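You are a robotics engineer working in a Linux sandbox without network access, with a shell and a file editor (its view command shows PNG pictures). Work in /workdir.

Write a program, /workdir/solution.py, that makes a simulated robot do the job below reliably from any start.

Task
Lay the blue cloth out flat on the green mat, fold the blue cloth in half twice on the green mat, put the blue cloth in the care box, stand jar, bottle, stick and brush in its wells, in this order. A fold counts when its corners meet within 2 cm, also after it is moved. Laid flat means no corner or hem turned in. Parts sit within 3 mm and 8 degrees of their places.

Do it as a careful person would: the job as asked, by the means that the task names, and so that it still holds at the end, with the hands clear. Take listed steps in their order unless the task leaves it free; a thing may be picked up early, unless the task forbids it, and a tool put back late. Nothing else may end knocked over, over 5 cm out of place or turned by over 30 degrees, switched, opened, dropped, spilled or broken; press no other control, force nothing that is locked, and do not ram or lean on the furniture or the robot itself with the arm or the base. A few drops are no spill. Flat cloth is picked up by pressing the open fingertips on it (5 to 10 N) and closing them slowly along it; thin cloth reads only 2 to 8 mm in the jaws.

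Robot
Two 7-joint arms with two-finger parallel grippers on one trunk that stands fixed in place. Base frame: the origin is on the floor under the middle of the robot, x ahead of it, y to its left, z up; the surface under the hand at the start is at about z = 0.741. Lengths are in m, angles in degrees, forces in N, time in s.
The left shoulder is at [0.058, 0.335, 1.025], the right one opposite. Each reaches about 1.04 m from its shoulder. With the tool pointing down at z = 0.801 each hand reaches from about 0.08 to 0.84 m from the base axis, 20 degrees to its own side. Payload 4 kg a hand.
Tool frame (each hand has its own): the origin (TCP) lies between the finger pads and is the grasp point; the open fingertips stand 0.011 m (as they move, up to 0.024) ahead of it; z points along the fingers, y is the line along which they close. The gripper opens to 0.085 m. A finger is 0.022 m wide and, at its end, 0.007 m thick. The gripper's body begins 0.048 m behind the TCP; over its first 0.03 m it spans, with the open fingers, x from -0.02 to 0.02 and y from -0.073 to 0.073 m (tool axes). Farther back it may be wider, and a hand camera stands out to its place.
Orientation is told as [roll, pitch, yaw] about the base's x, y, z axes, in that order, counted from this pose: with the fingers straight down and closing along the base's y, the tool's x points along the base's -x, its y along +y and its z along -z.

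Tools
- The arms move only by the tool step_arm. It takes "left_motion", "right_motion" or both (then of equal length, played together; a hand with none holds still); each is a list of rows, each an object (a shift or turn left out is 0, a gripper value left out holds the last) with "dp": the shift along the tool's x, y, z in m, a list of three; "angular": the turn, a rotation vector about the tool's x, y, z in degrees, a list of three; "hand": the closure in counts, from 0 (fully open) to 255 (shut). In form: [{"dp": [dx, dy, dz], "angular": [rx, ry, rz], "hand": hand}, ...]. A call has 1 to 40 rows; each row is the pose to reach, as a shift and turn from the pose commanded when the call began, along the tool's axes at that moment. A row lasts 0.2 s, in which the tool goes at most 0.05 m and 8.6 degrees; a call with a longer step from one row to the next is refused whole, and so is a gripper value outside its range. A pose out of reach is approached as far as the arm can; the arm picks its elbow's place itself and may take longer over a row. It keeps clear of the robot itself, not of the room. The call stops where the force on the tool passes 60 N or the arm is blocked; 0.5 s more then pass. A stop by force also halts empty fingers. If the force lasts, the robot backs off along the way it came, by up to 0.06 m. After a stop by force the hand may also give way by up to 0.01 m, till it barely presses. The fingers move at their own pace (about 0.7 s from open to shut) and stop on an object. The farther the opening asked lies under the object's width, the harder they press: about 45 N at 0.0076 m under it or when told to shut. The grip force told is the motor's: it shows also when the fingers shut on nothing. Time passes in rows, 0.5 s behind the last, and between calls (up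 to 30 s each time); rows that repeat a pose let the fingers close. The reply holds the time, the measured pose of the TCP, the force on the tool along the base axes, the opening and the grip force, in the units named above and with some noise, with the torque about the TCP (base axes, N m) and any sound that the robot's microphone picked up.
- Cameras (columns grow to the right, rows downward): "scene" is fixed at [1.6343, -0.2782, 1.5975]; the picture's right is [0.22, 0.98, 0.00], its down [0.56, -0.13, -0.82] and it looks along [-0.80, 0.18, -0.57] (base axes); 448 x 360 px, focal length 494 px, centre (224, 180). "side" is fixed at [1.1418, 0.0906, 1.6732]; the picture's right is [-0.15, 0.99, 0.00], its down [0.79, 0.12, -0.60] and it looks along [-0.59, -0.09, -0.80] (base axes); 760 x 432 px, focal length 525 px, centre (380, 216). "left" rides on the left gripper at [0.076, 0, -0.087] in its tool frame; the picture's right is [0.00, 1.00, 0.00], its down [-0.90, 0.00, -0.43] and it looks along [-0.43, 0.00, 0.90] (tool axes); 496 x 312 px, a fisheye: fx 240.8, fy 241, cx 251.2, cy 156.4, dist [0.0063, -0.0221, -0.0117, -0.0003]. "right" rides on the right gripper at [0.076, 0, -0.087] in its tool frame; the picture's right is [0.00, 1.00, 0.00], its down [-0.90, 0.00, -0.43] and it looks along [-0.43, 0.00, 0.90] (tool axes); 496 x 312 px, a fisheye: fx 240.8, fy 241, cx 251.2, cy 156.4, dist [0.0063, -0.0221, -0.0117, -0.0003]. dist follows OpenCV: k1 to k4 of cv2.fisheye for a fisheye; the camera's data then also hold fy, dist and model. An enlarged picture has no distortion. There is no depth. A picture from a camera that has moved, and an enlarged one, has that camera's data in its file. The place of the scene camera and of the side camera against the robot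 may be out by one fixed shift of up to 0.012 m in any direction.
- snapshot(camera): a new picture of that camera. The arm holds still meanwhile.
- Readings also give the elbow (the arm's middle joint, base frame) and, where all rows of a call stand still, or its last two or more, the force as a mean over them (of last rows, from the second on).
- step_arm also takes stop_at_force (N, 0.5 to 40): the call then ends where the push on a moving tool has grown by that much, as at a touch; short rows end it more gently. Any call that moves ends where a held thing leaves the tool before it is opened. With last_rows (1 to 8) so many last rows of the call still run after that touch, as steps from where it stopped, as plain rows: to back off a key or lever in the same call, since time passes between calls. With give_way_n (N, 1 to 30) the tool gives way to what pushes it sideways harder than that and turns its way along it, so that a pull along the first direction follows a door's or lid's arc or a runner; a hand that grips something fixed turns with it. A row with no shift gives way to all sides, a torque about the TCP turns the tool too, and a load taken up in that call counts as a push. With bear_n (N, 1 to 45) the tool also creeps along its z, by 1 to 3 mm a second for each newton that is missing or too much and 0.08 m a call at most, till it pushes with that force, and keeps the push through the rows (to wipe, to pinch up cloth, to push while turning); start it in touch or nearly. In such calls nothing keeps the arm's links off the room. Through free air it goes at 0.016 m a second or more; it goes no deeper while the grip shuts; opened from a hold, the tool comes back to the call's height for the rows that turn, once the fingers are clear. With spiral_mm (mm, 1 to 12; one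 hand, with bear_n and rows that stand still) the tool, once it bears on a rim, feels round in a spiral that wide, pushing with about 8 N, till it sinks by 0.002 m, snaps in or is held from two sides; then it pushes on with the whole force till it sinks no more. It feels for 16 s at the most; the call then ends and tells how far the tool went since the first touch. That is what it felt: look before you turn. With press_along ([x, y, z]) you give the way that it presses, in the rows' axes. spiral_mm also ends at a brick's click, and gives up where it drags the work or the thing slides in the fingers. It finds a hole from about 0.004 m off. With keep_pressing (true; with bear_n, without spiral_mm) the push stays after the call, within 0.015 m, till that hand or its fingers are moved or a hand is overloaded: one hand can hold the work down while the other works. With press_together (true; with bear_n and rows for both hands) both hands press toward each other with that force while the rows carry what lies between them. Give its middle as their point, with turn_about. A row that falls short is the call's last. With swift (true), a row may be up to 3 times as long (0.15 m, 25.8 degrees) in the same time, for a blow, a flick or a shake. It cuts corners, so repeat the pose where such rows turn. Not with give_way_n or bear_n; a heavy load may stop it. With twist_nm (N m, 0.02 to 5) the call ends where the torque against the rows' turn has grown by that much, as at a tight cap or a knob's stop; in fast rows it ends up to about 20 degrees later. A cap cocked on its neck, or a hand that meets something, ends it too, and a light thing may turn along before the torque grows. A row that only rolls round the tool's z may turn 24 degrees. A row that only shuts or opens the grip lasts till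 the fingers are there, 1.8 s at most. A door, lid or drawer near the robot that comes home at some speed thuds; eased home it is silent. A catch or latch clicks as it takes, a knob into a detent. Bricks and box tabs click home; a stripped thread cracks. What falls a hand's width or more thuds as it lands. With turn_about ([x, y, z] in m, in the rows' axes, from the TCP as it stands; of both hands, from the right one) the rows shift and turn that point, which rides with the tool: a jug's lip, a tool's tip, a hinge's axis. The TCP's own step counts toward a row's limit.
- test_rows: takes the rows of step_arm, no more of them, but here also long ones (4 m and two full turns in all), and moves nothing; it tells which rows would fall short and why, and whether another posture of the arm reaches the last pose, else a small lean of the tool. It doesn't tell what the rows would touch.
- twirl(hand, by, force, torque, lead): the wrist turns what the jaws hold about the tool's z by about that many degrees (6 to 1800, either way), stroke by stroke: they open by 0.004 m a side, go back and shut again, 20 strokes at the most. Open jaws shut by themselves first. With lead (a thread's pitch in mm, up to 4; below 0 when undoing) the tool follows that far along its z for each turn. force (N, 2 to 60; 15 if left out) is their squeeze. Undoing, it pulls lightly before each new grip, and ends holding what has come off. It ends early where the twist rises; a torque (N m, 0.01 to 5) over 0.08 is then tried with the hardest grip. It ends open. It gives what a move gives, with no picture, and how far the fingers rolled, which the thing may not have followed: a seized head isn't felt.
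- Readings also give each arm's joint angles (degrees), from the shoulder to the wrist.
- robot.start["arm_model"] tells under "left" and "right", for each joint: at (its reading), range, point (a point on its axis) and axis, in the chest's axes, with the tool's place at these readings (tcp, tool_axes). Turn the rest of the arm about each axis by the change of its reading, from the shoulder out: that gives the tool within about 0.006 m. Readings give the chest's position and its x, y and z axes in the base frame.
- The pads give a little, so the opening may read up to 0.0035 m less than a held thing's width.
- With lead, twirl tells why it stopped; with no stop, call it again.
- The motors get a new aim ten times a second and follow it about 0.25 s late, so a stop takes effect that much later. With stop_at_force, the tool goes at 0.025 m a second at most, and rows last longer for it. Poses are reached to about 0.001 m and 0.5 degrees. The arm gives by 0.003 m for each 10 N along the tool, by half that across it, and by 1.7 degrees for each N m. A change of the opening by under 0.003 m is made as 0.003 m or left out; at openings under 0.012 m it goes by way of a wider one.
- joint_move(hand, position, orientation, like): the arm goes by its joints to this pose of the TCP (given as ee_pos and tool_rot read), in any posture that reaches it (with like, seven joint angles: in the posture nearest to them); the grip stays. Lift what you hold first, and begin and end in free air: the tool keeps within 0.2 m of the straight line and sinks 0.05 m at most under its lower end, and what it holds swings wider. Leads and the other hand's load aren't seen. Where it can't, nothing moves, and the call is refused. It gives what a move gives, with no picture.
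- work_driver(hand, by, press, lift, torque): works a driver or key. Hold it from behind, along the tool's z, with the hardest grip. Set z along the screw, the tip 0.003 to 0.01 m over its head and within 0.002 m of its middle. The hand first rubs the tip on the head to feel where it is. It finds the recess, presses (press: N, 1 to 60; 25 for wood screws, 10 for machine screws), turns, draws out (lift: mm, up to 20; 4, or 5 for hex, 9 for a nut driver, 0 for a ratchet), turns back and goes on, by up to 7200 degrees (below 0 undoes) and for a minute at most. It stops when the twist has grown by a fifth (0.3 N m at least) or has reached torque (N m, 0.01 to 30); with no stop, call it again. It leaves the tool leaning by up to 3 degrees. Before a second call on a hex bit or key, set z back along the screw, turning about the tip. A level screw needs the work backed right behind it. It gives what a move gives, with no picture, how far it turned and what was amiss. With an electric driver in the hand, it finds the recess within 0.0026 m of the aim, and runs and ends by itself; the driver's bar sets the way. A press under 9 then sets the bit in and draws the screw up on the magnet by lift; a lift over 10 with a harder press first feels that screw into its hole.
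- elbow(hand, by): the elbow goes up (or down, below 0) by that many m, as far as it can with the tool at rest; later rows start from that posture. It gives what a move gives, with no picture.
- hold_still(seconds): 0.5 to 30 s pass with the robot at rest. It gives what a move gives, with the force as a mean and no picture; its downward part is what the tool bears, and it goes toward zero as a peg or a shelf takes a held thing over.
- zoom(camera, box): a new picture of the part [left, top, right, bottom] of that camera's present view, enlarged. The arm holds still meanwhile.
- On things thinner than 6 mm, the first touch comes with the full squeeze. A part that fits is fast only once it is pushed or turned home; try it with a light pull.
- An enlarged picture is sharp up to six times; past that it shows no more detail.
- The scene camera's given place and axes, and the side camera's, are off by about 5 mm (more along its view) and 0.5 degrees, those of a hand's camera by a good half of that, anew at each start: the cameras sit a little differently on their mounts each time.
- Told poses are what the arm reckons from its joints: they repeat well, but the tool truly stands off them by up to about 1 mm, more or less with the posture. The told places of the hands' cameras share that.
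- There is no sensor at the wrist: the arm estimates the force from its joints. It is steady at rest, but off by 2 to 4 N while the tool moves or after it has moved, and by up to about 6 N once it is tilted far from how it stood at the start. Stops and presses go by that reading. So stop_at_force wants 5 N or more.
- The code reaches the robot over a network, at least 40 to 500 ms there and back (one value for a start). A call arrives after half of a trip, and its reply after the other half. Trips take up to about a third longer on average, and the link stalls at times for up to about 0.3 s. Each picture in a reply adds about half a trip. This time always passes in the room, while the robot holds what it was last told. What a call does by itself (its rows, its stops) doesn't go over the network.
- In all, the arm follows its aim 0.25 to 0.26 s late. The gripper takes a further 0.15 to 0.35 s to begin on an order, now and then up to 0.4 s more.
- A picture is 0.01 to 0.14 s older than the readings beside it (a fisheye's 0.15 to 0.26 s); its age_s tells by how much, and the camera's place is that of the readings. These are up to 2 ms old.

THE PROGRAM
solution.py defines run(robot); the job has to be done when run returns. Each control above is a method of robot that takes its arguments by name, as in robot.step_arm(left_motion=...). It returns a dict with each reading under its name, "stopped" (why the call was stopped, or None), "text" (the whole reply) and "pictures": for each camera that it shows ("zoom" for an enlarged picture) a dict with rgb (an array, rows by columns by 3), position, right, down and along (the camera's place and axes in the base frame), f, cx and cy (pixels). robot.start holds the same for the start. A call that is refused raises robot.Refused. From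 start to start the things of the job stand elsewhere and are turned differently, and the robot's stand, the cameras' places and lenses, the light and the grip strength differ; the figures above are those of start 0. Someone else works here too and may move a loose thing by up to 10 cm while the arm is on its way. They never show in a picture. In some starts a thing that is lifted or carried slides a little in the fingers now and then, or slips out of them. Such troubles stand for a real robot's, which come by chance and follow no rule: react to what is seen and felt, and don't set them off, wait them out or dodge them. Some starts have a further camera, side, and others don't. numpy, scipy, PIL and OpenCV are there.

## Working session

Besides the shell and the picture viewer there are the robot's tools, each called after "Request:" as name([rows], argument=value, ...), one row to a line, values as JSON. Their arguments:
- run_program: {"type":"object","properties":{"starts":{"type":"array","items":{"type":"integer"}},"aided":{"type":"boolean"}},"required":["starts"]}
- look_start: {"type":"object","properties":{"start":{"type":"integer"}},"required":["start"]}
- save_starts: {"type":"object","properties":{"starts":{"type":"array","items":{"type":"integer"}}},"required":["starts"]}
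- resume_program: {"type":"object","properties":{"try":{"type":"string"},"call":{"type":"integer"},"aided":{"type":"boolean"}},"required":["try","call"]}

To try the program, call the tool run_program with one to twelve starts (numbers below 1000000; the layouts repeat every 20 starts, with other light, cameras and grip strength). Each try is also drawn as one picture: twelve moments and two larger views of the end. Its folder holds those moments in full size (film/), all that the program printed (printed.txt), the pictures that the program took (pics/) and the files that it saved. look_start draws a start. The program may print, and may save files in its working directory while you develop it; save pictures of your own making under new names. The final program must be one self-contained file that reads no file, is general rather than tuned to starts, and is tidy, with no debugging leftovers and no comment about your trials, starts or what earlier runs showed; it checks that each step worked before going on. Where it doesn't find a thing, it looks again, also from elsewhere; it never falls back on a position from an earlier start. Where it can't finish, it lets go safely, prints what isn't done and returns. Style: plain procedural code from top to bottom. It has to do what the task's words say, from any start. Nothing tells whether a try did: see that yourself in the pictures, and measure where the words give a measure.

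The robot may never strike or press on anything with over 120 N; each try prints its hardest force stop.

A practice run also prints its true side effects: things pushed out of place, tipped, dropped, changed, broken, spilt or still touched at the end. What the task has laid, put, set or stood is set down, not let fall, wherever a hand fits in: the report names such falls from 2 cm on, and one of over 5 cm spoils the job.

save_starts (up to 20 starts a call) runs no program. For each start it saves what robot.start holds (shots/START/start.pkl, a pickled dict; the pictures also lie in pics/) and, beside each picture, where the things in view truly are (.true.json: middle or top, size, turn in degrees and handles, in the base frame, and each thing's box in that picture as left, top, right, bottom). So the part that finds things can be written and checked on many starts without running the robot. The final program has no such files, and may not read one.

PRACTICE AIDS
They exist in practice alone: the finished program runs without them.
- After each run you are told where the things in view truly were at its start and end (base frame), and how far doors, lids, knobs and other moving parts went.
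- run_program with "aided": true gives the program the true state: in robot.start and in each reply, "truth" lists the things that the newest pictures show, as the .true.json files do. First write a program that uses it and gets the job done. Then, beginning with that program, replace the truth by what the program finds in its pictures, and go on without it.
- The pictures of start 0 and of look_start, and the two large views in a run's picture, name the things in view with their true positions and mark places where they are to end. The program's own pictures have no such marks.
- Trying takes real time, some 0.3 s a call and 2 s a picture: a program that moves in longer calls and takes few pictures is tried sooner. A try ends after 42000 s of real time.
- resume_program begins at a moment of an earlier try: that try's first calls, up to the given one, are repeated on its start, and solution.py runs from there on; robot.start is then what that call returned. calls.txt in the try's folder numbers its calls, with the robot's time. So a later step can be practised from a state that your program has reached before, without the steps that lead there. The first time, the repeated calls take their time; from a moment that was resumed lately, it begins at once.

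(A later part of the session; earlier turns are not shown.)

```bash
cd /workdir; cat src/i_things.py; cat src/j_run.py; cat tmp/ed.py
```

```text
# ---------------------------------------------------------------- standing the things in their wells

HOLD = 0.031            # fingertips above the foot of a standing thing
LEEWAY = 0.018          # opening beyond a thing's width
SLANT = 55              # lean of the hand that takes a lying thing to set it up
LOW = 0.016             # its fingertips from that thing's foot
CLEAR = 0.062           # foot of a thing carried over the box: above its walls even if it slides in the fingers


def relay():
    """The place on the mat where things pass from hand to hand."""
    return on_mat([0.49, state['mat'][1] - 0.02], 0.15)


def note_things(pic, centre, half):
    """Take down where the picture shows the things that are not in their wells yet; tells which it shows."""
    fits = {name: find_thing(pic, name, centre, half) for name in THINGS if name not in state['done']}
    found = {name: (place, turn) for name, (merit, place, turn) in fits.items()
             if (merit > 0.47 or merit > 0.33 and norm(state['things'].get(name, [place])[0] - place) < 0.015)
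             and not any(other > merit and norm(there - place) < 0.02 for other, there, _ in fits.values())}
    peek('say', 'fits', *[(name, round(float(m), 2), turn, off_truth(name, p)) for name, (m, p, turn) in fits.items() if m > 0.3])
    state['things'].update(found)
    return found


def room(name, places, heading, extent):
    """The least gap between the other things and an oblong of this extent at any of these places."""
    axes = np.array([unit(heading), unit(heading + 90)])
    return min([norm(np.maximum(np.abs((there - np.atleast_2d(places)) @ axes.T) - extent, 0)).min()
                - (width_of(other) if turn is None else height_of(other)) / 2
                for other, (there, turn) in state['things'].items() if other != name] + [0.02])


def hold_pose(hand, name, place, heading, lean=0, foot=0.0):
    """Pose that holds the thing standing at this place."""
    q = make_pose(hand, above(place, foot + HOLD + 0.012), heading, lean * unit(heading))
    return backed(q, tips_ahead(width_of(name)) - TIP - 0.012)


def roomy_pose(hand, name, place):
    """The hold on a standing thing that also reaches the relay place and leaves the fingers most room, if any."""
    best, choice = -np.inf, None
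    for heading in bearing(hand, place) + np.arange(-90, 91, 10):
        leans = [lean for lean in sorted(range(-39, 40, 3), key=abs)
                 if all(within_reach(hand, hold_pose(hand, name, p, heading, lean)) for p in (place, relay()))]
        if leans:
            merit = room(name, place, heading, [0.014, (width_of(name) + LEEWAY) / 2 + 0.02])
            merit -= 0.0005 * abs(leans[0]) + 0.00002 * abs(heading - bearing(hand, place))
            if merit > best:
                best, choice = merit, hold_pose(hand, name, place, heading, leans[0], ground(place))
    return choice


def has(hand, name):
    return abs(reading(hand, 'grip_width') - width_of(name)) < 0.005


def take(hand, name, q):
    """Come down round the thing and shut the fingers on it; tells whether they have it."""
    lying = state['things'][name][1] is not None
    go(hand, raised(hand, q, width_of(name) + 0.01 if lying else height_of(name) - HOLD + 0.01), speed=0.1)
    if not go(hand, q, speed=0.05, stop_at_force=8):
        if not lying or pose(hand)[2] > q[2] + 0.016:
            return False
        go(hand, shifted(pose(hand), 0, 0, 0.004), speed=0.05)
    set_grip([hand], 0)
    peek('say', 'take', hand, name, reading(hand, 'grip_width'), pose(hand)[2] - q[2], off_truth(name, q))
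    return has(hand, name)


def release(hand, name):
    set_grip([hand], width_of(name) + 0.01)
    go(hand, backed(pose(hand), 0.065), speed=0.12)


def bring(hand, name, goal):
    """Carry the thing low to a pose, round the other things or else over them; tells whether it is still held."""
    start, lying = pose(hand), state['things'][name][1] is not None
    extent = [0.055, 0.055] if lying else [width_of(name) / 2, width_of(name) / 2 + 0.016]
    vias = [start[:2] + far * unit(way) for far in (0.002, 0.05, 0.1, 0.2) for way in range(0, 360, 15)]
    vias = [via for via in vias if on_table(via) and 0.005 < room(
        name, np.vstack([np.linspace(start[:2], via, 20), np.linspace(via, goal[:2], 40)]), start[3], extent)]
    via = min(vias, key=lambda via: norm(via - start[:2]) + norm(goal[:2] - via), default=start[:2])
    boxed = any(ground(place) for place in np.linspace(start[:2], via, 5)) or ground(goal[:2])
    foot = 0.105 if not vias else CLEAR if boxed else 0.02
    up = shifted(start, 0, 0, max(state['table'] + foot + (0.004 if lying else HOLD) - start[2], 0))
    go(hand, up, np.r_[via, up[2:]], np.r_[goal[:2], max(goal[2], up[2]), goal[3:]], goal, speed=0.15, settle=1)
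    return has(hand, name)


def set_down(hand, name, q):
    if bring(hand, name, shifted(q, 0, 0, 0.025)):
        go(hand, shifted(q, 0, 0, -0.002), speed=0.015, stop_at_force=6)


def pass_on(hand, name):
    """Stand the thing on the relay place."""
    q = pose(hand)
    set_down(hand, name, hold_pose(hand, name, relay(), q[3], q[4:] @ unit(q[3]), 0.001))


def turn_round(hand, name):
    """Lay the lying thing on the relay place, square to the right arm."""
    q, out = pose(hand), bearing(hand, relay())
    heading = out + wrap(2 * (bearing(RIGHT, relay()) + 90 - out)) / 2
    lean = (q[4:] @ unit(q[3])) * unit(heading)
    set_down(hand, name, make_pose(hand, above(relay(), 0.003 + 0.0002 * norm(lean)), heading, lean))


def set_upright(hand, name):
    """Swing the lying thing up by a right angle and stand it on the mat."""
    q = pose(hand)
    end = np.r_[above(q, LOW), q[3], (SLANT - 90) * unit(q[3])]
    go(hand, shifted(q, 0, 0, 0.025), shifted(end, 0, 0, 0.025), shifted(end, 0, 0, 0.012), speed=0.1)
    if has(hand, name):
        go(hand, shifted(end, 0, 0, -0.008), speed=0.012, stop_at_force=5)


def seat(name):
    """Feel the held thing down into its well; tells whether it went in."""
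    q = hold_pose(RIGHT, name, state['wells'][name], pose(RIGHT)[3], foot=WELL_FLOOR)
    depth = WELL_TOP - WELL_FLOOR
    if not go(RIGHT, shifted(q, 0, 0, CLEAR - WELL_FLOOR), speed=0.1, settle=2):
        return False
    go(RIGHT, shifted(q, 0, 0, depth + 0.025), speed=0.03, settle=1)
    peek('say', 'aim', name, pose(RIGHT)[:2] - q[:2], off_truth(name, q), well_error(name))
    go(RIGHT, shifted(q, 0, 0, -0.002), speed=0.012, stop_at_force=6)
    peek('say', 'down', pose(RIGHT)[:3] - q[:3], reading(RIGHT, 'contact_force'))
    if has(RIGHT, name) and pose(RIGHT)[2] > q[2] + depth - 0.007:
        step({RIGHT: [pose(RIGHT)] * 2}, bear_n=8, spiral_mm=3)
        peek('say', 'spiral', pose(RIGHT)[:3] - q[:3], state['now']['stopped'])
    return has(RIGHT, name) and pose(RIGHT)[2] < q[2] + depth - 0.007


def follow_well(pic, name, play):
    """Move what is known of the box to where the picture shows this thing's well, within so much of its old place."""
    well = state['wells'][name]
    place = find_well(pic, name, well, WELLS[name] + play)
    state['well lost'] = place is None
    if place is not None:
        shift = centred(pic, place, WELLS[name], WELL_TOP) - well
        state['wells'] = {other: there + shift for other, there in state['wells'].items()}
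        state['things'].update({other: (state['wells'][other], None) for other in state['done']})
        peek('say', 'well', play, shift)


def put_in_well(hand, name):
    """Centre the held thing by a second, crosswise grip, bring it beside its well, look, and put it in."""
    well, out = state['wells'][name], compartment()[1]
    q = make_pose(hand, [*state['things'][name][0], pose(hand)[2]], angle(out) + 90)
    set_grip([hand], width_of(name) + 0.01)
    go(hand, q, spin=80, speed=0.1, settle=1)
    set_grip([hand], 0)
    if not has(hand, name):
        return
    raise_elbows([hand])
    beside = hold_pose(hand, name, well + 0.065 * out - 0.01 * square_to(out), q[3], foot=CLEAR)
    if not bring(hand, name, beside):
        return
    follow_well(close_up(hand, above(well, WELL_TOP), 0.05), name, 0.02)
    if (state['well lost'] or not seat(name)) and has(hand, name):
        go(hand, hold_pose(hand, name, pose(hand), q[3], foot=CLEAR), beside, speed=0.08)
        pass_on(hand, name)


def in_well(name):
    """Whether the right hand, from over the well, sees the thing's top right above it."""
    well, (top, radius, _) = state['wells'][name], THINGS[name][-1]
    travel({RIGHT: hold_pose(RIGHT, name, well, pose(RIGHT)[3], foot=0.085)}, {RIGHT: 0.06}, settle=1, height=0.11)
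    pic = close_up(RIGHT, above(well, 0.05), 0.06)
    place = centred(pic, well, radius, WELL_FLOOR + top)
    places = grid(well, 0.045, CELL)
    head = band_maps(plan(pic, places, WELL_FLOOR + top), name)[len(THINGS[name])]
    fill = head[norm(places - well) < 0.7 * radius].mean()
    peek('say', 'in well', name, fill, place - well, off_truth(name, well))
    return fill > 0.5 and norm(place - well) < 0.005


def next_move(name):
    """The hand that is to take the thing, its pose (None if it cannot reach) and what it is to do with it."""
    place, turn = state['things'][name]
    hand = RIGHT if place[1] < relay()[1] + 0.06 else LEFT
    if turn is None:
        q = hold_pose(RIGHT, name, place, 0, foot=ground(place))
        if room(name, place, 0, [0.05, 0.05]) > 0.01 and within_reach(RIGHT, shifted(q, 0, 0, 0.1)):
            return RIGHT, q, put_in_well
        return hand, roomy_pose(hand, name, place), pass_on
    foot, out = place - unit(turn) * height_of(name) / 2, bearing(hand, place)
    q = make_pose(RIGHT, above(foot + LOW * unit(turn), PAD), turn + 180, -SLANT * unit(turn))
    if norm(place - relay()) < 0.08 and abs(abs(q[3] - bearing(RIGHT, place)) - 90) < 25 and within_reach(RIGHT, q):
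        return RIGHT, q, set_upright
    tip = above(foot + 0.026 * unit(turn), max(ground(place) - 0.006, 0.003))
    return hand, reaching(hand, tip, out + wrap(2 * (turn - out)) / 2), turn_round


def reach_over(name):
    """Bring an open hand over the thing, searching for it if need be; tells the next move, or None."""
    hint, searches = state['things'].get(name, [state['mat'] + [0, 0.3]])[0], 0
    for _ in range(20):
        if name not in state['things']:
            note_things(*look_round(hint, searches), 0.25)
            searches += 1
            continue
        place, turn = state['things'][name]
        hand, q, action = next_move(name)
        if q is None:
            return None
        hover = raised(hand, q, 0.075) if turn is None else reaching(hand, above(place, 0.11), q[3])
        other = other_than(hand)
        opening = width_of(name) + LEEWAY + (0 if turn is None else 0.006)
        travel({hand: hover, other: rest_pose(other)}, grip={hand: opening}, settle=2, height=0.13)
        pic = close_up(hand, above(place, 0.03), 0.3)
        if name not in note_things(pic, place, 0.16):
            del state['things'][name]
            continue
        seen, lying = state['things'][name]
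        if lying is None:
            top, radius, _ = THINGS[name][-1]
            seen = centred(pic, seen, radius, ground(seen) + top)
            state['things'][name] = seen, None
        same_way = (lying is None) == (turn is None) and abs(wrap((lying or 0) - (turn or 0))) < 15
        if same_way and norm(seen - place) < 0.015:
            raise_elbows([hand])
            return hand, shifted(q, *(seen - place)), action
    return None


def stand_in_well(name):
    """Work the thing, wherever and however it lies, into the right hand and from there into its well."""
    for _ in range(16):
        if state['well lost']:
            follow_well(look_round(state['wells'][name], 0)[0], name, 0.13)
        found = reach_over(name)
        if found is None:
            break
        hand, q, action = found
        if take(hand, name, q):
            action(hand, name)
        release(hand, name)
        state['things'][name] = backed(pose(hand), -0.065)[:2], None
        if action == put_in_well and norm(pose(hand)[:2] - state['wells'][name]) < 0.08 and in_well(name):
            state['things'][name] = state['wells'][name], None
            state['done'].append(name)
            return
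    raise Trouble(f'the {name} could not be stood in its well')


def fill_wells():
    """Stand the things in their wells in their order, and look at each of them again when all are in."""
    check_box()
    for name in THINGS:
        stand_in_well(name)
    for name in THINGS:
        if not in_well(name):
            state['done'].remove(name)
            stand_in_well(name)

# ---------------------------------------------------------------- the job

def folded(cloth, times, tolerance=0.02):
    """Whether the outline is that of the cloth folded so many times."""
    if times == 0:
        return lies_flat(cloth, 0.021)
    sides = side_lengths(facing(cloth)) - HEM / 2 * np.array([2, 1, 2, 1] if times == 1 else [1] * 4)
    return np.abs(sides).max() < tolerance and missing(cloth).max() < tolerance - 0.004


def lies_stowed(cloth):
    """Whether the folded cloth lies within the walls of its compartment."""
    middle, out = compartment()
    return folded(cloth, 2) and np.abs((cloth['outline'] - middle) @ np.array([out, square_to(out)]).T).max() < 0.106


def fetch_back(cloth):
    """Pinch up a cloth that lies badly in or on the box and bring it back to the mat; tells whether it had to."""
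    for attempt in range(3):
        middle, out = compartment()
        if cloth['outline'][:, 1].min() > middle[1] + 0.11:
            return attempt > 0
        place = well_inside(cloth, middle if ground(cloth['middle']) else cloth['middle'], 0.03 + 0.01 * attempt)
        q = touch_pose(RIGHT, place, angle(out))
        if q is not None and pinch({RIGHT: shifted(q, 0, 0, ground(place))}):
            go(RIGHT, reaching(RIGHT, above(place, 0.36), angle(out)), speed=0.1)
        let_go()
        cloth = look_at_cloth()
    return True


def look_after(radius):
    """Let go of the cloth and look how it lies."""
    let_go()
    cloth = look_at_cloth(radius=radius)
    peek('cloth', cloth); peek('quarter', above(state['cloth']), 0.14); peek('say', 'FOLDS', radius, cloth_truth(), corner_truth(45 * (radius < 0.2)))
    return cloth


def make_double(cloth, leeway):
    """Fold the flat cloth once; gives it as it lies then, and whether its corners meet."""
    for _ in range(3):
        fold_once(cloth)
        cloth = look_after(0.21)
        if not folded(cloth, 0):
            break
    return cloth, folded(cloth, 1, 0.02 + leeway) and corners_apart(cloth, 0, (1, 2)) < 0.009 + 2 * leeway


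def make_quarter(cloth, leeway):
    """Fold the doubled cloth again; gives it as it lies then, and whether its corners meet."""
    for _ in range(2):
        before = cloth['middle']
        fold_twice(cloth)
        cloth = look_after(0.15)
        if not folded(cloth, 1) or norm(cloth['middle'] - before) < 0.02:
            break
    return cloth, folded(cloth, 2) and corners_apart(cloth, 45, [1]) < 0.016 + leeway


def box_cloth(cloth):
    """Put the twice folded cloth in the box; gives it as it lies then, and whether it lies well."""
    for attempt in range(3):
        stow_cloth(cloth, attempt)
        cloth = look_after(0.16)
        if ground(cloth['middle']):
            return cloth, lies_stowed(cloth) and corners_apart(cloth, angle(compartment()[1]) + 90, [1]) < 0.02
        if not (folded(cloth, 2) and corners_apart(cloth, 45, [1]) < 0.018):
            break
    return cloth, False


def put_cloth_away():
    """Lay the cloth flat, fold it twice and stow it; open it again and begin anew where a step has spoilt it."""
    for attempt in range(6):
        leeway = min(0.002 * attempt, 0.004)
        cloth, good = make_double(spread_cloth(doubled=attempt > 0), leeway)
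        if good:
            cloth, good = make_quarter(cloth, leeway)
        if good:
            cloth, good = box_cloth(cloth)
        if good:
            state['stowed'] = True
            return
        peek('say', 'REDO', cloth['area'])
        if not fetch_back(cloth) and cloth['area'] < 0.38 * HEM ** 2:
            undo_second_fold(cloth)
    raise Trouble('the cloth could not be folded and stowed')


def withdraw():
    """Set down what the hands hold and take them clear of the work."""
    for hand in HANDS:
        if any(has(hand, name) for name in THINGS) and reading(hand, 'grip_force') > 5:
            go(hand, shifted(pose(hand), 0, 0, state['table'] - pose(hand)[2]), speed=0.025, stop_at_force=6)
            set_grip([hand], reading(hand, 'grip_width') + 0.012)
            lift([hand], 0.08)
    let_go()
    travel({hand: rest_pose(hand) for hand in HANDS}, grip={hand: FULL for hand in HANDS})


def run(robot):
    begin(robot)
    try:
        survey_mat()
        survey_box()
        find_cloth()
        put_cloth_away()
        fill_wells()
    except (Trouble, robot.Refused) as trouble:
        left = [] if state['stowed'] else ['blue cloth']
        left += [name for name in THINGS if name not in state['done']]
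        print(f'Stopped: {trouble}. Not in the box: {", ".join(left)}.')
    try:
        withdraw()
    except robot.Refused as refusal:
        print(f'The hands could not be taken clear: {refusal}')
def sub(path, old, new):
    s=open(path).read(); assert s.count(old)==1,(path,old[:60],s.count(old)); open(path,'w').write(s.replace(old,new))
def between(path,a,b,new):
    s=open(path).read(); i=s.index(a); j=s.index(b,i) if b else len(s); open(path,'w').write(s[:i]+new+s[j:])
A,B,C,D,E,F,G,H,I=['/workdir/src/'+n+'.py' for n in 'a_base b_survey c_outline d_handle e_spread f_fold g_discs h_box i_things'.split()]; W='/workdir/dev/wrap.py'
```

```bash
cd /workdir; cp tmp/solution_v050.py solution.py; cat src/a_base.py; cat src/h_box.py
```

```text
"""Spread a cloth on the mat, fold it twice, put it in the care box and stand four things in the box's wells.

A pose is [x, y, z, heading, lean x, lean y]: the place of the shut fingertips, the direction in which the
hand's camera stands out, and the way the fingers point off the vertical, in degrees.
"""
import cv2
import numpy as np
from scipy import ndimage
from scipy.optimize import least_squares
from scipy.spatial.transform import Rotation

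LEFT, RIGHT = 'left', 'right'
HANDS = (LEFT, RIGHT)
SIGN = {LEFT: 1, RIGHT: -1}
DOWN = np.diag([-1.0, 1.0, -1.0])
FULL = 0.085                                # widest opening
TIP = 0.024                                 # shut fingertips ahead of the TCP
WRIST = 0.334                               # wrist behind the fingertips
NEAREST, FARTHEST = 0.31, 0.712             # wrist from the shoulder
UPPER_ARM, FOREARM = 0.42, 0.314
EASY = [0, 25, 0, 85, 0, 80, 0]             # joint angles far from all their ends
CAMERA = np.array([0.076, 0.0, -0.087])     # hand camera in the tool frame
SIGHT = np.array([-0.233, 0.0, 0.972])      # middle of the part of its view that the fingers leave free
BULK = np.array([[0, 0, 0.005, 0.03], [0, 0.04, -0.05, 0.035], [0, -0.04, -0.05, 0.035], [*CAMERA, 0.035],
                 [0, 0, -0.12, 0.05], [0, 0, -0.2, 0.06], [0, 0, -0.31, 0.09]])     # balls that hold a hand
PATIENCE = 1500                             # seconds after which the cloth is given up

state = {}


class Trouble(Exception):
    """The job cannot go on."""


# ---------------------------------------------------------------- geometry

def unit(degrees):
    return np.array([np.cos(np.radians(degrees)), np.sin(np.radians(degrees))])


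def angle(v):
    return np.degrees(np.arctan2(v[1], v[0]))


def wrap(degrees):
    return (degrees + 180) % 360 - 180


def norm(v):
    return np.linalg.norm(v, axis=-1)


def along(v):
    return v / max(norm(v), 1e-9)


def square_to(v):
    """The vector turned left by a right angle."""
    return np.array([-v[1], v[0]])


def above(xy, height=0.0):
    return np.array([xy[0], xy[1], state['table'] + height])


def shifted(q, *delta):
    return q + np.r_[delta, np.zeros(6 - len(delta))]


def tilt(lean):
    return Rotation.from_rotvec([lean[1], -lean[0], 0], degrees=True).as_matrix()


def frame(q):
    return tilt(q[4:]) @ Rotation.from_euler('z', q[3] + 180, degrees=True).as_matrix() @ DOWN


def backed(q, distance):
    return shifted(q, *(-distance * frame(q)[:, 2]))


def other_than(hand):
    return LEFT if hand == RIGHT else RIGHT


def nearer_hand(place):
    return LEFT if place[1] > 0.08 else RIGHT


def shoulder(hand):
    return state['chest'] + [0.058, 0.335 * SIGN[hand], 0]


def bearing(hand, p):
    return angle(np.asarray(p)[:2] - shoulder(hand)[:2])


def stretch(hand, q):
    return norm(backed(q, WRIST)[:3] - shoulder(hand))


def make_pose(hand, tip, heading, lean=(0, 0)):
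    """The pose, with its heading counted the way the wrist can turn."""
    out = bearing(hand, tip)
    return np.array([*tip, out + wrap(heading - out), *lean], float)


def reaching(hand, tip, heading, lean=(0, 0)):
    """The pose, leaning toward or away from the shoulder as far as the arm's reach asks."""
    q = make_pose(hand, tip, heading, lean)
    out = unit(bearing(hand, tip))
    for _ in range(70):
        if within_reach(hand, q):
            break
        q[4:] += out if stretch(hand, q) >= FARTHEST else -out
    return q


def raised(hand, q, height):
    return np.r_[q[:2], q[2] + height, q[3], reaching(hand, q[:3] + [0, 0, height], q[3], q[4:])[4:]]


def within_reach(hand, q):
    """Whether the arm reaches the pose with its elbow well ahead of the shoulder."""
    wrist = backed(q, WRIST)[:3] - shoulder(hand)
    far = norm(wrist)
    return NEAREST < far < FARTHEST and np.radians(10) < np.arccos(wrist[2] / far) - np.arccos(
        (UPPER_ARM ** 2 + far ** 2 - FOREARM ** 2) / (2 * UPPER_ARM * far))


def apart(poses):
    """Whether both hands can be at these poses at once."""
    if any(q is None for q in poses.values()):
        return False
    left, right = (backed(poses[hand], TIP)[:3] + BULK[:, :3] @ frame(poses[hand]).T for hand in HANDS)
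    gaps = norm(left[:, None] - right) - BULK[:, 3] - BULK[:, 3:]
    return gaps.min() > 0.02 and abs(wrap(angle(left[0] - right[0]) - 90)) < 108


# ---------------------------------------------------------------- motion

def call(name, **arguments):
    reply = getattr(state['robot'], name)(**arguments)
    if 'left_ee_pos' in reply:
        state['now'] = reply
    return reply


def reading(hand, name):
    return state['now'][f'{hand}_{name}']


def tool(hand):
    axes = Rotation.from_euler('xyz', reading(hand, 'tool_rot'), degrees=True).as_matrix() @ DOWN
    return np.array(reading(hand, 'ee_pos'), float), axes


def pose(hand):
    tcp, axes = tool(hand)
    z = axes[:, 2]
    lean = along(z[:2]) * np.degrees(np.arctan2(norm(z[:2]), -z[2]))
    rough = bearing(hand, tcp) - SIGN[hand] * (8 + reading(hand, 'joint angles')[6])
    heading = rough + wrap(angle(tilt(lean).T @ axes[:, 0]) - rough)
    return np.array([*(tcp + TIP * z), heading, *lean])


def counts(width):
    return int(np.clip(round(255 * (1 - width / FULL)), 0, 255))


def tips_ahead(width):
    """How far the fingertips stand ahead of the TCP at this opening."""
    return np.interp(width, [0, 0.03, 0.05, 0.07, FULL], [TIP, 0.0232, 0.0208, 0.0163, 0.011])


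def step(paths, widths=None, **options):
    """One call of step_arm; paths and widths give each hand's poses and openings row by row."""
    for hand, path in paths.items():
        tcp, axes = tool(hand)
        rows = []
        for i, q in enumerate(path):
            turn = Rotation.from_matrix(axes.T @ frame(q)).as_rotvec(degrees=True)
            rows.append({'dp': (axes.T @ (backed(q, TIP)[:3] - tcp)).tolist(), 'angular': turn.tolist()})
            if widths and hand in widths:
                rows[-1]['hand'] = counts(widths[hand][i])
        options[hand + '_motion'] = rows
    return call('step_arm', **options)


def move(ways, speed=0.22, spin=40, grip=None, settle=0, **options):
    """Take the hands through their lists of poses together; tells whether they got to the end."""
    ways = {hand: np.vstack([pose(hand), *way]) for hand, way in ways.items()}
    legs = [np.diff(way, axis=0) for way in ways.values()]
    times = np.max([np.maximum(norm(leg[:, :3]) / speed, norm(leg[:, 3:]) / spin) for leg in legs], axis=0)
    marks = np.r_[0, np.cumsum(np.maximum(times, 1e-3))]
    count = int(np.ceil(marks[-1] / 0.2)) + 1
    pace = np.ones(count)
    pace[[0, -1]] = 0.5
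    clock = np.r_[np.cumsum(pace) / pace.sum(), np.ones(settle)] * marks[-1]
    paths = {hand: np.array([np.interp(clock, marks, column) for column in way.T]).T for hand, way in ways.items()}
    if speed > 0.22 or spin > 40:
        options['swift'] = True
    for done in range(0, len(clock), 40):
        part = {hand: path[done:done + 40] for hand, path in paths.items()}
        reply = step(part, {hand: [width] * 40 for hand, width in (grip or {}).items()}, **options)
        peek(reply)
        if reply['stopped'] and 'left the tool' in reply['stopped']:
            gaps = sum(norm((path - pose(hand)) * [1, 1, 1, 0.004, 0.004, 0.004]) for hand, path in part.items())
            rest = {hand: path[min(done + np.argmin(gaps) + 1, len(path) - 1):] for hand, path in paths.items()}
            return move(rest, speed, spin, grip, **options)
        if reply['stopped'] or any('out of reach' in key for key in reply):
            return False
    return True


def go(hand, *way, grip=None, **options):
    return move({hand: way}, grip=None if grip is None else {hand: grip}, **options)


def swivel(hand):
    """How far the elbow has swung outward from its highest place."""
    line = along(backed(pose(hand), WRIST)[:3] - shoulder(hand))
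    side, elbow = along(np.cross([0, 0, 1], line)), reading(hand, 'elbow') - shoulder(hand)
    return SIGN[hand] * angle([elbow @ np.cross(line, side), elbow @ side])


def raise_elbows(hands):
    """Turning a hand swings its elbow; keep both clear of each other, and the right one of the wall."""
    for hand in 2 * list(hands):
        if not -40 < swivel(hand) < (16 if hand == RIGHT else 40):
            call('elbow', hand=hand, by=0.3)


def unwind(hand):
    """Bring an arm that is stuck to its rest pose by way of its joints."""
    lift([hand], 0.08)
    tcp = backed(rest_pose(hand), TIP)[:3]
    peek('say', 'unwind', hand, reading(hand, 'joint angles'))
    try:
        call('joint_move', hand=hand, position=tcp.tolist(), orientation=[0, 0, 180], like=EASY)
    except state['robot'].Refused:
        go(hand, raised(hand, shifted(pose(hand), 0, 0.1 * SIGN[hand]), 0.05))


def travel(goals, grip=None, settle=0, height=0.16):
    """Brisk move of empty hands through free air, at least so high above the table on the way."""
    if RIGHT in goals and goals[RIGHT][1] < state['mat'][1] - 0.22 and goals[RIGHT][3] > pose(RIGHT)[3] + 35:
        travel({**goals, RIGHT: reaching(RIGHT, above(state['mat'] - 0.12, 0.18), goals[RIGHT][3])}, grip)
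    for attempt in range(2):
        for hand in goals:
            if attempt or abs(reading(hand, 'joint angles')[0]) > 130:
                unwind(hand)
        raise_elbows(goals)
        ways = {}
        for hand, goal in goals.items():
            start = pose(hand)
            far = norm(goal[:2] - start[:2]) > 0.03 or abs(goal[3] - start[3]) > 15
            lifts = [max(0, state['table'] + height - q[2]) if far else 0 for q in (start, goal)]
            ways[hand] = [raised(hand, start, lifts[0]), raised(hand, goal, lifts[1]), goal]
        if move(ways, speed=0.33, spin=80, grip=grip, settle=settle):
            return True
    return False


def lift(hands, height, speed=0.12, **options):
    return move({hand: [raised(hand, pose(hand), height)] for hand in hands}, speed=speed, **options)


def set_grip(hands, width):
    step({hand: [pose(hand)] for hand in hands}, {hand: [width] for hand in hands})


def rest_pose(hand):
    """Beside the work and above everything on the table."""
    if hand == LEFT:
        return reaching(LEFT, above([0.48, 0.42], 0.26), 0)
    return reaching(RIGHT, above([0.48, state['mat'][1] - 0.38], 0.26), np.clip(pose(RIGHT)[3], -90, 0))


def holding(hand):
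    """Whether the fingers are shut on cloth."""
    return 0.0009 < reading(hand, 'grip_width') < 0.012


# ---------------------------------------------------------------- cameras

def project(pic, points):
    d = np.asarray(points, float) - pic['position']
    x, y, z = d @ pic['right'], d @ pic['down'], d @ pic['along']
    if pic.get('model') == 'fisheye':
        r = np.hypot(x, y) + 1e-12
        theta = np.arctan2(r, z)
        scale = np.where(theta < 1.2, theta * np.polyval([*pic['dist'][::-1], 1], theta ** 2), 1e3) / r
    else:
        scale = 1 / np.maximum(z, 1e-4)
    return np.stack([pic['cx'] + pic['f'] * x * scale, pic['cy'] + pic.get('fy', pic['f']) * y * scale], -1)


def colours(pic, points):
    """The colours in which a two-dimensional array of points shows; black outside the picture."""
    uv = project(pic, points).astype(np.float32)
    return cv2.remap(pic['rgb'], uv[..., 0], uv[..., 1], cv2.INTER_LINEAR).astype(np.float32)


def grid(centre, half, pitch):
    """Square array of places round a centre; rows run along x and columns along y."""
    ticks = np.arange(-round(half / pitch), round(half / pitch) + 1) * pitch
    return np.stack(np.meshgrid(centre[0] + ticks, centre[1] + ticks, indexing='ij'), -1)


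def plan(pic, places, height=0.0):
    """The picture as it falls on the level plane so high above the table."""
    return colours(pic, np.dstack([places, np.full(places.shape[:2], state['table'] + height)]))


def corrected(pic, error):
    """A hand camera's picture with the error of its mount (shift and turn, in tool axes) taken out."""
    axes = pic['axes']
    turn = Rotation.from_rotvec(axes @ error[3:]).as_matrix()
    return {**pic, 'position': pic['position'] + axes @ error[:3],
            **{name: turn @ pic[name] for name in ('right', 'down', 'along')}}


def without_fingers(pic, tcp, width):
    """The picture with the hand's own fingers blacked out."""
    rgb, end = pic['rgb'].copy(), tips_ahead(width) + 0.001
    for side in (-1, 1):
        points = [[x * half, side * y, z] for x in (-1, 1) for half, y, z in (
            (0.012, width / 2 - 0.001, end), (0.012, width / 2 + 0.009, end), (0.015, width / 2 + 0.022, end - 0.04),
            (0.02, width / 4, -0.06), (0.02, 0.075, -0.06))]
        corners = project(pic, tcp + points @ pic['axes'].T)
        cv2.fillConvexPoly(rgb, cv2.convexHull(corners.astype(np.int32)), (0, 0, 0))
    return {**pic, 'rgb': rgb}


def hand_picture(hand, pic):
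    """A hand camera's picture with its colours balanced, overexposed blue restored and its place corrected."""
    tcp, axes = tool(hand)
    rgb = (pic['rgb'] * state['balance'][hand]).astype(np.float32)
    clipped = (pic['rgb'][..., 2] > 245) & (pic['rgb'][..., 0] < 240)
    rgb[clipped, 2] = np.maximum(rgb[clipped, 2], 1.25 * rgb[clipped, 1])
    pic = corrected({**pic, 'axes': axes, 'rgb': rgb}, state['mount'][hand])
    return without_fingers(pic, tcp, reading(hand, 'grip_width'))


def snapshot(camera):
    pic = call('snapshot', camera=camera)['pictures'][camera]
    return hand_picture(camera, pic) if camera in HANDS else pic


def close_up(hand, target, radius):
    """Enlarged picture from a hand's camera of the ball round the target."""
    tcp, axes = tool(hand)
    lens = {**state['lens'][hand], 'position': tcp + axes @ CAMERA, 'right': axes @ [0, 1, 0],
            'down': axes @ [-0.902, 0, -0.431], 'along': axes @ [-0.431, 0, 0.902]}
    rows, columns = lens['rgb'].shape[:2]
    half = min(lens['f'] * np.arctan(radius / norm(target - lens['position'])), rows / 2)
    u, v = np.clip(project(lens, target), half, [columns - half, rows - half])
    box = [int(u - half), int(v - half), int(u + half), int(v + half)]
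    return hand_picture(hand, call('zoom', camera=hand, box=box)['pictures']['zoom'])


def look_pose(hand, target, distance, heading=None, slant=(0, 0)):
    """Pose from which the hand's camera looks down on the target, at no more slant than asked or needed."""
    out = bearing(hand, target)
    heading = out if heading is None else heading
    q = make_pose(hand, target, heading, 13.5 * unit(heading) + slant)
    for _ in range(50):
        q[:3] = target - frame(q) @ (CAMERA + SIGHT * distance - [0, 0, TIP])
        if within_reach(hand, q):
            break
        q[4:] += unit(out) if stretch(hand, q) >= FARTHEST else -unit(out)
    return q


def green(rgb):
    r, g, b = np.moveaxis(rgb + 1, -1, 0)
    return (g > 1.15 * r) & (g > 1.06 * b) & (g > 25)


def blue(rgb):
    r, g, b = np.moveaxis(cv2.GaussianBlur(rgb, (0, 0), 0.8) + 1, -1, 0)
    return (b > 1.25 * r) & (b > 1.03 * g) & (b > 45)


def largest(mask):
    labels, count = ndimage.label(ndimage.binary_opening(mask, iterations=2))
    if count == 0:
        return labels > 0
    return ndimage.binary_fill_holes(labels == 1 + np.argmax(np.bincount(labels.ravel())[1:]))


# ---------------------------------------------------------------- the box

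def look_round(hint, attempt):
    """Picture of a part of the table, and its middle: first the one round the hint, then others, then all askew."""
    patches = [state['mat'] + [ahead, aside] for ahead in (-0.06, 0.2) for aside in (-0.33, 0, 0.33)]
    patch = sorted(patches, key=lambda place: norm(place - hint))[attempt % len(patches)]
    hand, other = HANDS if patch[1] > state['mat'][1] - 0.1 else HANDS[::-1]
    heading = bearing(hand, patch) + SIGN[hand] * 50 * (attempt // len(patches))
    travel({hand: look_pose(hand, above(patch), 0.42, heading), other: rest_pose(other)}, {hand: FULL}, settle=1)
    return close_up(hand, above(patch), 0.27), patch


def note_wells(pic, centre, half):
    """Take down where the picture shows the wells, if it shows their whole row."""
    wells = {name: find_well(pic, name, centre, half) for name in WELLS}
    if any(place is None for place in wells.values()):
        return False
    gaps = np.diff(list(wells.values()), axis=0)
    if np.abs(norm(gaps) - 0.05).max() > 0.015 or norm(gaps.sum(0)) < 0.99 * norm(gaps).sum():
        return False
    state['wells'] = wells
    return True


def compartment():
    """The middle of the cloth's compartment, and the direction in which it lies from the wells."""
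    first, last = state['wells']['jar'], state['wells']['brush']
    row = along(first - last)
    return (first + last) / 2 + 0.006 * row - 0.14 * square_to(row), -square_to(row)


def ground(place):
    """Height of what a thing would rest on at this place: the table, the wells' block or the stowed cloth."""
    middle, out = compartment()
    ahead, aside = (place - middle) @ out, (place - middle) @ square_to(out)
    if abs(aside) > 0.107 or not -0.18 < ahead < 0.107:
        return 0.0
    return WELL_TOP if ahead < -0.103 else BOX_FLOOR + 0.008


def refine_mount(views):
    """Correct the right camera's mount and the table's height till the wells of all these views coincide."""
    seen = []
    for pic in views:
        for k, (name, place) in enumerate(state['wells'].items()):
            place = find_well(pic, name, place, 0.03)
            if place is not None:
                place = centred(pic, place, WELLS[name], WELL_TOP)
                seen.append((pic, k, WELLS[name], rim_rays(pic, place, WELLS[name], WELL_TOP)))
    if len(seen) < 9:
        return False
    spread = np.r_[[0.002] * 3, [0.004] * 3, 0.002, 0.0003]

    def misfit(x):
        parts = [x[:8] / spread]
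        for pic, k, radius, rays in seen:
            rays = Rotation.from_rotvec(pic['axes'] @ x[3:6]).apply(rays)
            points = fall_on(pic['position'] + pic['axes'] @ x[:3], rays, state['table'] + WELL_TOP + x[6])
            parts.append(0.4 * np.arcsinh((norm(points - x[8 + 2 * k:10 + 2 * k]) - radius - x[7]) / 0.0002))
        return np.concatenate(parts)

    x = least_squares(misfit, np.r_[np.zeros(8), np.ravel(list(state['wells'].values()))], x_scale=0.001).x
    peek('say', 'refined', len(seen), x[:8], float(np.median(np.abs(misfit(x)))), x[8:] - np.tile(state['mat'], 4))
    state['mount'][RIGHT] = state['mount'][RIGHT] + x[:6]
    state['table'] += x[6]
    state['wells'] = dict(zip(WELLS, x[8:].reshape(-1, 2)))
    return True


def survey_box():
    """Find the box and look at its wells from three sides."""
    for attempt in range(12):
        if note_wells(*look_round(state['mat'] - [0, 0.3], attempt), 0.25):
            middle, views = state['wells']['bottle'], []
            for heading in (90, 10, -70):
                travel({RIGHT: reaching(RIGHT, above(middle, 0.085), heading)}, {RIGHT: FULL}, settle=2, height=0.085)
                views.append(close_up(RIGHT, above(middle, WELL_TOP), 0.3))
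            if any(note_wells(pic, middle, 0.2) for pic in views) and refine_mount(views):
                return
    raise Trouble('the box was not found')


def check_box():
    """Look whether the wells are still where they were, and survey the box anew if not."""
    known = state['wells']
    if note_wells(*look_round(known['bottle'], 0), 0.25) and all(
            norm(state['wells'][name] - known[name]) < 0.008 for name in WELLS):
        state['wells'] = known
    else:
        survey_box()
```

```bash
cd /workdir; cat src/g_discs.py; cat dev/u17.py; cat dev/final.py; cat dev/mk.sh; wc src/*.py
```

```text
# ---------------------------------------------------------------- seeing the things and their wells

# Each thing from its foot up: the height at which a band ends, its radius and the colours that it may show.
THINGS = {'jar': ((0.033, 0.0215, 'cream navy'), (0.045, 0.0215, 'black')),
          'bottle': ((0.044, 0.015, 'amber tan cream'), (0.057, 0.0135, 'amber'), (0.074, 0.009, 'black')),
          'stick': ((0.04, 0.0125, 'cream'), (0.058, 0.012, 'red')),
          'brush': ((0.043, 0.01, 'tan'), (0.052, 0.0085, ''), (0.073, 0.009, 'bristle'))}
# The tints of each colour, from shaded to lit.
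SHADES = {'black': ((0.05, 0.06, 3.3), (-0.01, -0.03, 5.0)), 'navy': ((-0.3, -0.4, 3.4), (-0.25, -0.3, 4.3)),
          'cream': ((0.12, 0.36, 4.4), (0.1, 0.28, 5.6)), 'amber': ((0.95, 0.95, 3.6), (1.1, 1.25, 4.5)),
          'red': ((1.65, 0.45, 3.6), (1.15, 0.18, 4.8)), 'tan': ((0.62, 0.88, 4.0), (0.45, 0.7, 5.25)),
          'bristle': ((0.3, 0.4, 3.5), (0.22, 0.26, 4.55)), 'wood': ((0.42, 0.45, 4.3), (0.42, 0.39, 5.2))}
WELLS = {'jar': 0.022, 'bottle': 0.016, 'stick': 0.0135, 'brush': 0.011}       # radii
WELL_TOP, WELL_FLOOR, BOX_FLOOR = 0.027, 0.009, 0.006                          # heights above the table
CELL = 0.00125                                                                 # of the plan views for these


def width_of(name):
    return 2 * THINGS[name][0][1]


def height_of(name):
    return THINGS[name][-1][0]


def tints(rgb):
    """Red over green and green over blue, both doubled, and the brightness, all as logarithms."""
    r, g, b = np.moveaxis(np.log(rgb + 8), -1, 0)
    return np.stack([2 * (r - g), 2 * (g - b), g], -1)


def likeness(image, names):
    """How near each cell of an image of tints comes to one of these colours, from 0 to 1."""
    best = 0
    for name in names.split():
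        shaded, lit = np.array(SHADES[name], np.float32)
        share = np.clip((image[..., 2:] - shaded[2]) / (lit[2] - shaded[2]), 0, 1)
        slack = 0.09 + 0.08 * norm(shaded[:2])
        best = np.maximum(best, np.exp(-0.5 * (norm(image - shaded - share * (lit - shaded)) / slack) ** 2))
    return best


def band_maps(view, name):
    """For each band of a thing, numbered from 1, how surely each cell of the view shows it."""
    image = cv2.GaussianBlur(tints(view), (0, 0), 0.7)
    coarse = cv2.medianBlur(np.clip(view[::4, ::4], 0, 255).astype(np.uint8), 15)
    contrast = norm((image - tints(cv2.resize(coarse, view.shape[1::-1]).astype(np.float32))) * [1, 1, 0.6])
    rival = np.maximum(np.exp(-0.5 * (contrast / 0.13) ** 2), 0.25 * likeness(image, 'wood')).astype(np.float32) + 0.03
    unseen = ndimage.binary_dilation(view.min(-1) == 0, iterations=2)
    fits = {k: likeness(image, band[2]) for k, band in enumerate(THINGS[name], 1) if band[2]}
    return {k: np.where(unseen, np.float32(0.3), fit / (fit + rival)) for k, fit in fits.items()}


def fall_on(eye, rays, z):
    return eye[:2] + rays[..., :2] * ((z - eye[2]) / rays[..., 2:])


def sketch(eye, name, middle, axis, origin, size):
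    """The bands of a thing, numbered from 1, as they fall on the table when seen from the eye."""
    across = along(np.cross(axis, [0.01, 0, 1]))
    circle = unit(np.arange(0, 360, 22.5)).T @ [across, np.cross(axis, across)]
    ends = np.r_[0, [band[0] for band in THINGS[name]]] - height_of(name) / 2
    labels = np.zeros((size, size), np.uint8)
    for k in sorted(range(len(ends) - 1), key=lambda k: -norm(middle + axis * ends[k] - eye)):
        points = np.vstack([middle + axis * end + THINGS[name][k][1] * circle for end in ends[k:k + 2]])
        cells = (fall_on(eye, points - eye, state['table']) - origin) / CELL
        cv2.fillConvexPoly(labels, cv2.convexHull(np.round(cells[:, ::-1]).astype(np.int32)), k + 1)
    return labels


def agreement(maps, labels, play):
    """For each small shift of a sketch, how well each band's colour fills it and keeps within it."""
    x, y, columns, rows = cv2.boundingRect(cv2.dilate(labels[play:-play, play:-play], np.ones((7, 7))))
    labels = labels[y + play:y + play + rows, x + play:x + play + columns]
    total, weights = 0, 1e-6
    for k, fit in maps.items():
        inner = (labels == k).astype(np.float32)
        outer = cv2.dilate(inner, np.ones((7, 7))) * (labels == 0)
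        if inner.sum() > 20:
            pattern = inner / inner.sum() - (1 if k == max(maps) else 0.6) * outer / max(outer.sum(), 1)
            merit = cv2.matchTemplate(fit[y:y + rows + 2 * play, x:x + columns + 2 * play], pattern, cv2.TM_CCORR)
            total = total + np.sqrt(inner.sum()) * np.log(np.maximum(merit, 0) + 0.1)
            weights += np.sqrt(inner.sum())
    return np.exp(total / weights) - 0.1


def on_table(place):
    ahead, aside = place - state['mat']
    return -0.212 < ahead < 0.38 and abs(aside) < 0.505


def could_be_thing(eye, ray):
    """Whether the ray passes low over the table, and not into an empty well."""
    low, rim, high = (fall_on(eye, ray, state['table'] + z) for z in (0, WELL_TOP, 0.07))
    return (on_table(low) or on_table(high)) and all(
        norm(rim - place) > WELLS[name] for name, place in state['wells'].items() if name not in state['done'])


def find_thing(pic, name, centre, half):
    """The best fit of this thing to the picture: its merit, its middle, and its direction if it lies, else None."""
    eye, reach, play = pic['position'], 90, 8
    places = grid(centre, half + reach * CELL, CELL)
    maps = band_maps(plan(pic, places), name)
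    size = min(THINGS[name][-1][1], 0.014) / CELL
    blobs = cv2.GaussianBlur(maps[len(THINGS[name])], (0, 0), 0.6 * size)
    blobs -= cv2.GaussianBlur(blobs, (0, 0), 2 * size)
    peaks = np.argwhere((blobs > 0.15) & (blobs == ndimage.maximum_filter(blobs, 21)))
    peaks = [peak for peak in map(tuple, peaks) if np.abs(places[peak] - centre).max() < half - CELL
             and could_be_thing(eye, above(places[peak]) - eye)]
    peaks = sorted(peaks, key=lambda peak: -blobs[peak])[:5]
    best = (0, None, None)
    for turn in (None, *range(0, 360, 10)):
        axis = np.array([0, 0, 1.0] if turn is None else [*unit(turn), 0])
        head, tall = axis * (height_of(name) / 2 - 0.006), height_of(name) if turn is None else width_of(name)
        for row, column in peaks:
            ray = above(places[row, column]) - eye
            z = ground(fall_on(eye, ray, state['table'] + WELL_TOP)) + tall / 2
            middle = above(fall_on(eye, ray, state['table'] + z + head[2]) - head[:2], z)
            labels = sketch(eye, name, middle, axis, places[row - reach, column - reach], 2 * reach + 1)
            window = np.s_[row - reach:row + reach + 1, column - reach:column + reach + 1]
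            merit = agreement({k: fit[window] for k, fit in maps.items()}, labels, play) - 0.03 * (turn is not None)
            shift = (np.array(np.unravel_index(merit.argmax(), merit.shape)) - play) * CELL
            place = middle[:2] + shift * (eye[2] - middle[2]) / (eye[2] - state['table'])
            if merit.max() > best[0] and on_table(place + head[:2]) and on_table(place - head[:2]):
                best = (merit.max(), place, turn)
    return best


def ring(image, radius, count=12):
    """For each cell of a plan view, the values at so many points on a circle round it."""
    return np.array([cv2.warpAffine(image, np.array([[1, 0, -dy], [0, 1, -dx]]), image.shape[1::-1])
                     for dx, dy in unit(np.arange(count) * 360 / count).T * radius / CELL])


def find_well(pic, name, centre, half):
    """Where the picture shows this thing's empty well; None if nowhere."""
    places = grid(centre, half, CELL)
    image = cv2.GaussianBlur(tints(plan(pic, places, WELL_TOP)), (0, 0), 0.5)
    inner, outer = ring(image, WELLS[name] - 0.0015), ring(image, WELLS[name] + 0.0015)
    score = np.sort(np.minimum(outer - inner, 0.5)[..., 2], 0)[1:9].mean(0)
    for band in (inner, outer):
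        score -= np.maximum(norm(band.mean(0)[..., :2] - [0.12, 0.29]) - 0.25, 0)
    return places[np.unravel_index(score.argmax(), score.shape)] if score.max() >= 0.25 else None


def rim_rays(pic, centre, radius, height):
    """Rays to the points at which the picture shows the edge of the disc that lies about there."""
    outward = unit(np.arange(0, 360, 7.5)).T
    radii = radius + np.linspace(-0.003, 0.003, 41)
    strips = plan(pic, centre + outward[:, None] * radii[:, None], height)
    slope = norm(ndimage.gaussian_filter(strips, (0.7, 3, 0), order=(0, 1, 0), mode=('wrap', 'nearest', 'nearest')))
    weight = np.maximum(slope - 0.6 * slope.max(1, keepdims=True), 1e-9)
    edge = centre + outward * (weight @ radii / weight.sum(1))[:, None]
    return np.array([above(point, height) for point in edge]) - pic['position']


def centred(pic, centre, radius, height):
    """The exact middle of the disc that lies about there."""
    for _ in range(2):
        points = fall_on(pic['position'], rim_rays(pic, centre, radius, height), state['table'] + height)
        centre = least_squares(lambda x: norm(points - x[:2]) - x[2], [*centre, radius], loss='cauchy',
                               f_scale=0.0003, x_scale=0.001).x[:2]
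    return centre
# items only; the thing is made to hang low at its first try, and once the box is pushed
_elb=raise_elbows; SLID=set()
def raise_elbows(hands):
    if sys._getframe(1).f_code.co_name=='put_in_well':
        name=sys._getframe(1).f_locals['name']; k=list(THINGS).index(name)
        if name not in SLID and (k+which())%2==0:
            SLID.add(name); d=[0.008,0.021,0.018,0.022][k]; peek('say','FORCED',name,d)
            set_grip([RIGHT],width_of(name)+0.01); go(RIGHT,shifted(pose(RIGHT),0,0,d),speed=0.05,settle=1); set_grip([RIGHT],0)
    _elb(hands)
_stand=stand_in_well
def stand_in_well(name):
    if which()%3==0 and name==list(THINGS)[1+which()//3%3] and 'box' not in SLID:
        SLID.add('box'); middle,out=compartment(); way=square_to(out); peek('say','PUSH',name)
        q=reaching(RIGHT,above(middle-0.02*out+0.085*way,0.016),angle(out)+90)
        travel({RIGHT:raised(RIGHT,q,0.1)},{RIGHT:0.0}); go(RIGHT,q,speed=0.08); go(RIGHT,shifted(q,*(0.055*way)),speed=0.04); go(RIGHT,shifted(q,*(0.045*way)),shifted(q,*(0.045*way),0.12),speed=0.08)
    _stand(name)
def job():
    survey_mat(); survey_box(); fill_wells()
def run(robot):
    begin(Logged(robot))
    try: job()
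    except Trouble as e: print(e)
    except Exception as e:
        import traceback; print('CRASH',state['now']['time'],traceback.format_exc()[-300:])
    withdraw(); print('done',state['done'])
# strips the practice hooks: python3 dev/final.py [out]
import glob,re,sys
s=''.join(open(f).read() for f in sorted(glob.glob('/workdir/src/*.py')))
s=s.replace("    reply = step(paths, widths, bear_n=force, **options)\n","    step(paths, widths, bear_n=force, **options)\n")
s=''.join(l for l in s.splitlines(True) if not l.strip().startswith('peek('))
assert 'peek' not in s and 'DEV' not in s and 'truth' not in s
out=sys.argv[1] if len(sys.argv)>1 else '/workdir/solution.py'
open(out,'w').write(s); compile(s,out,'exec'); print(out,len(s.splitlines()),'lines; longest',max(map(len,s.splitlines())))
#!/bin/bash
# dev/mk.sh devfile : practice build
cd /workdir; cat src/*.py dev/wrap.py $1 > solution.py; python3 -m py_compile solution.py && wc -l solution.py; date
  391  1988 15283 src/a_base.py
   93   634  4965 src/b_survey.py
  168  1070  8264 src/c_outline.py
  209  1312  9930 src/d_handle.py
  177  1374  9745 src/e_spread.py
  250  1669 12011 src/f_fold.py
  164  1233  9185 src/g_discs.py
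   91   522  4289 src/h_box.py
  257  1630 12661 src/i_things.py
  118   564  4700 src/j_run.py
 1918 11996 91033 total
```

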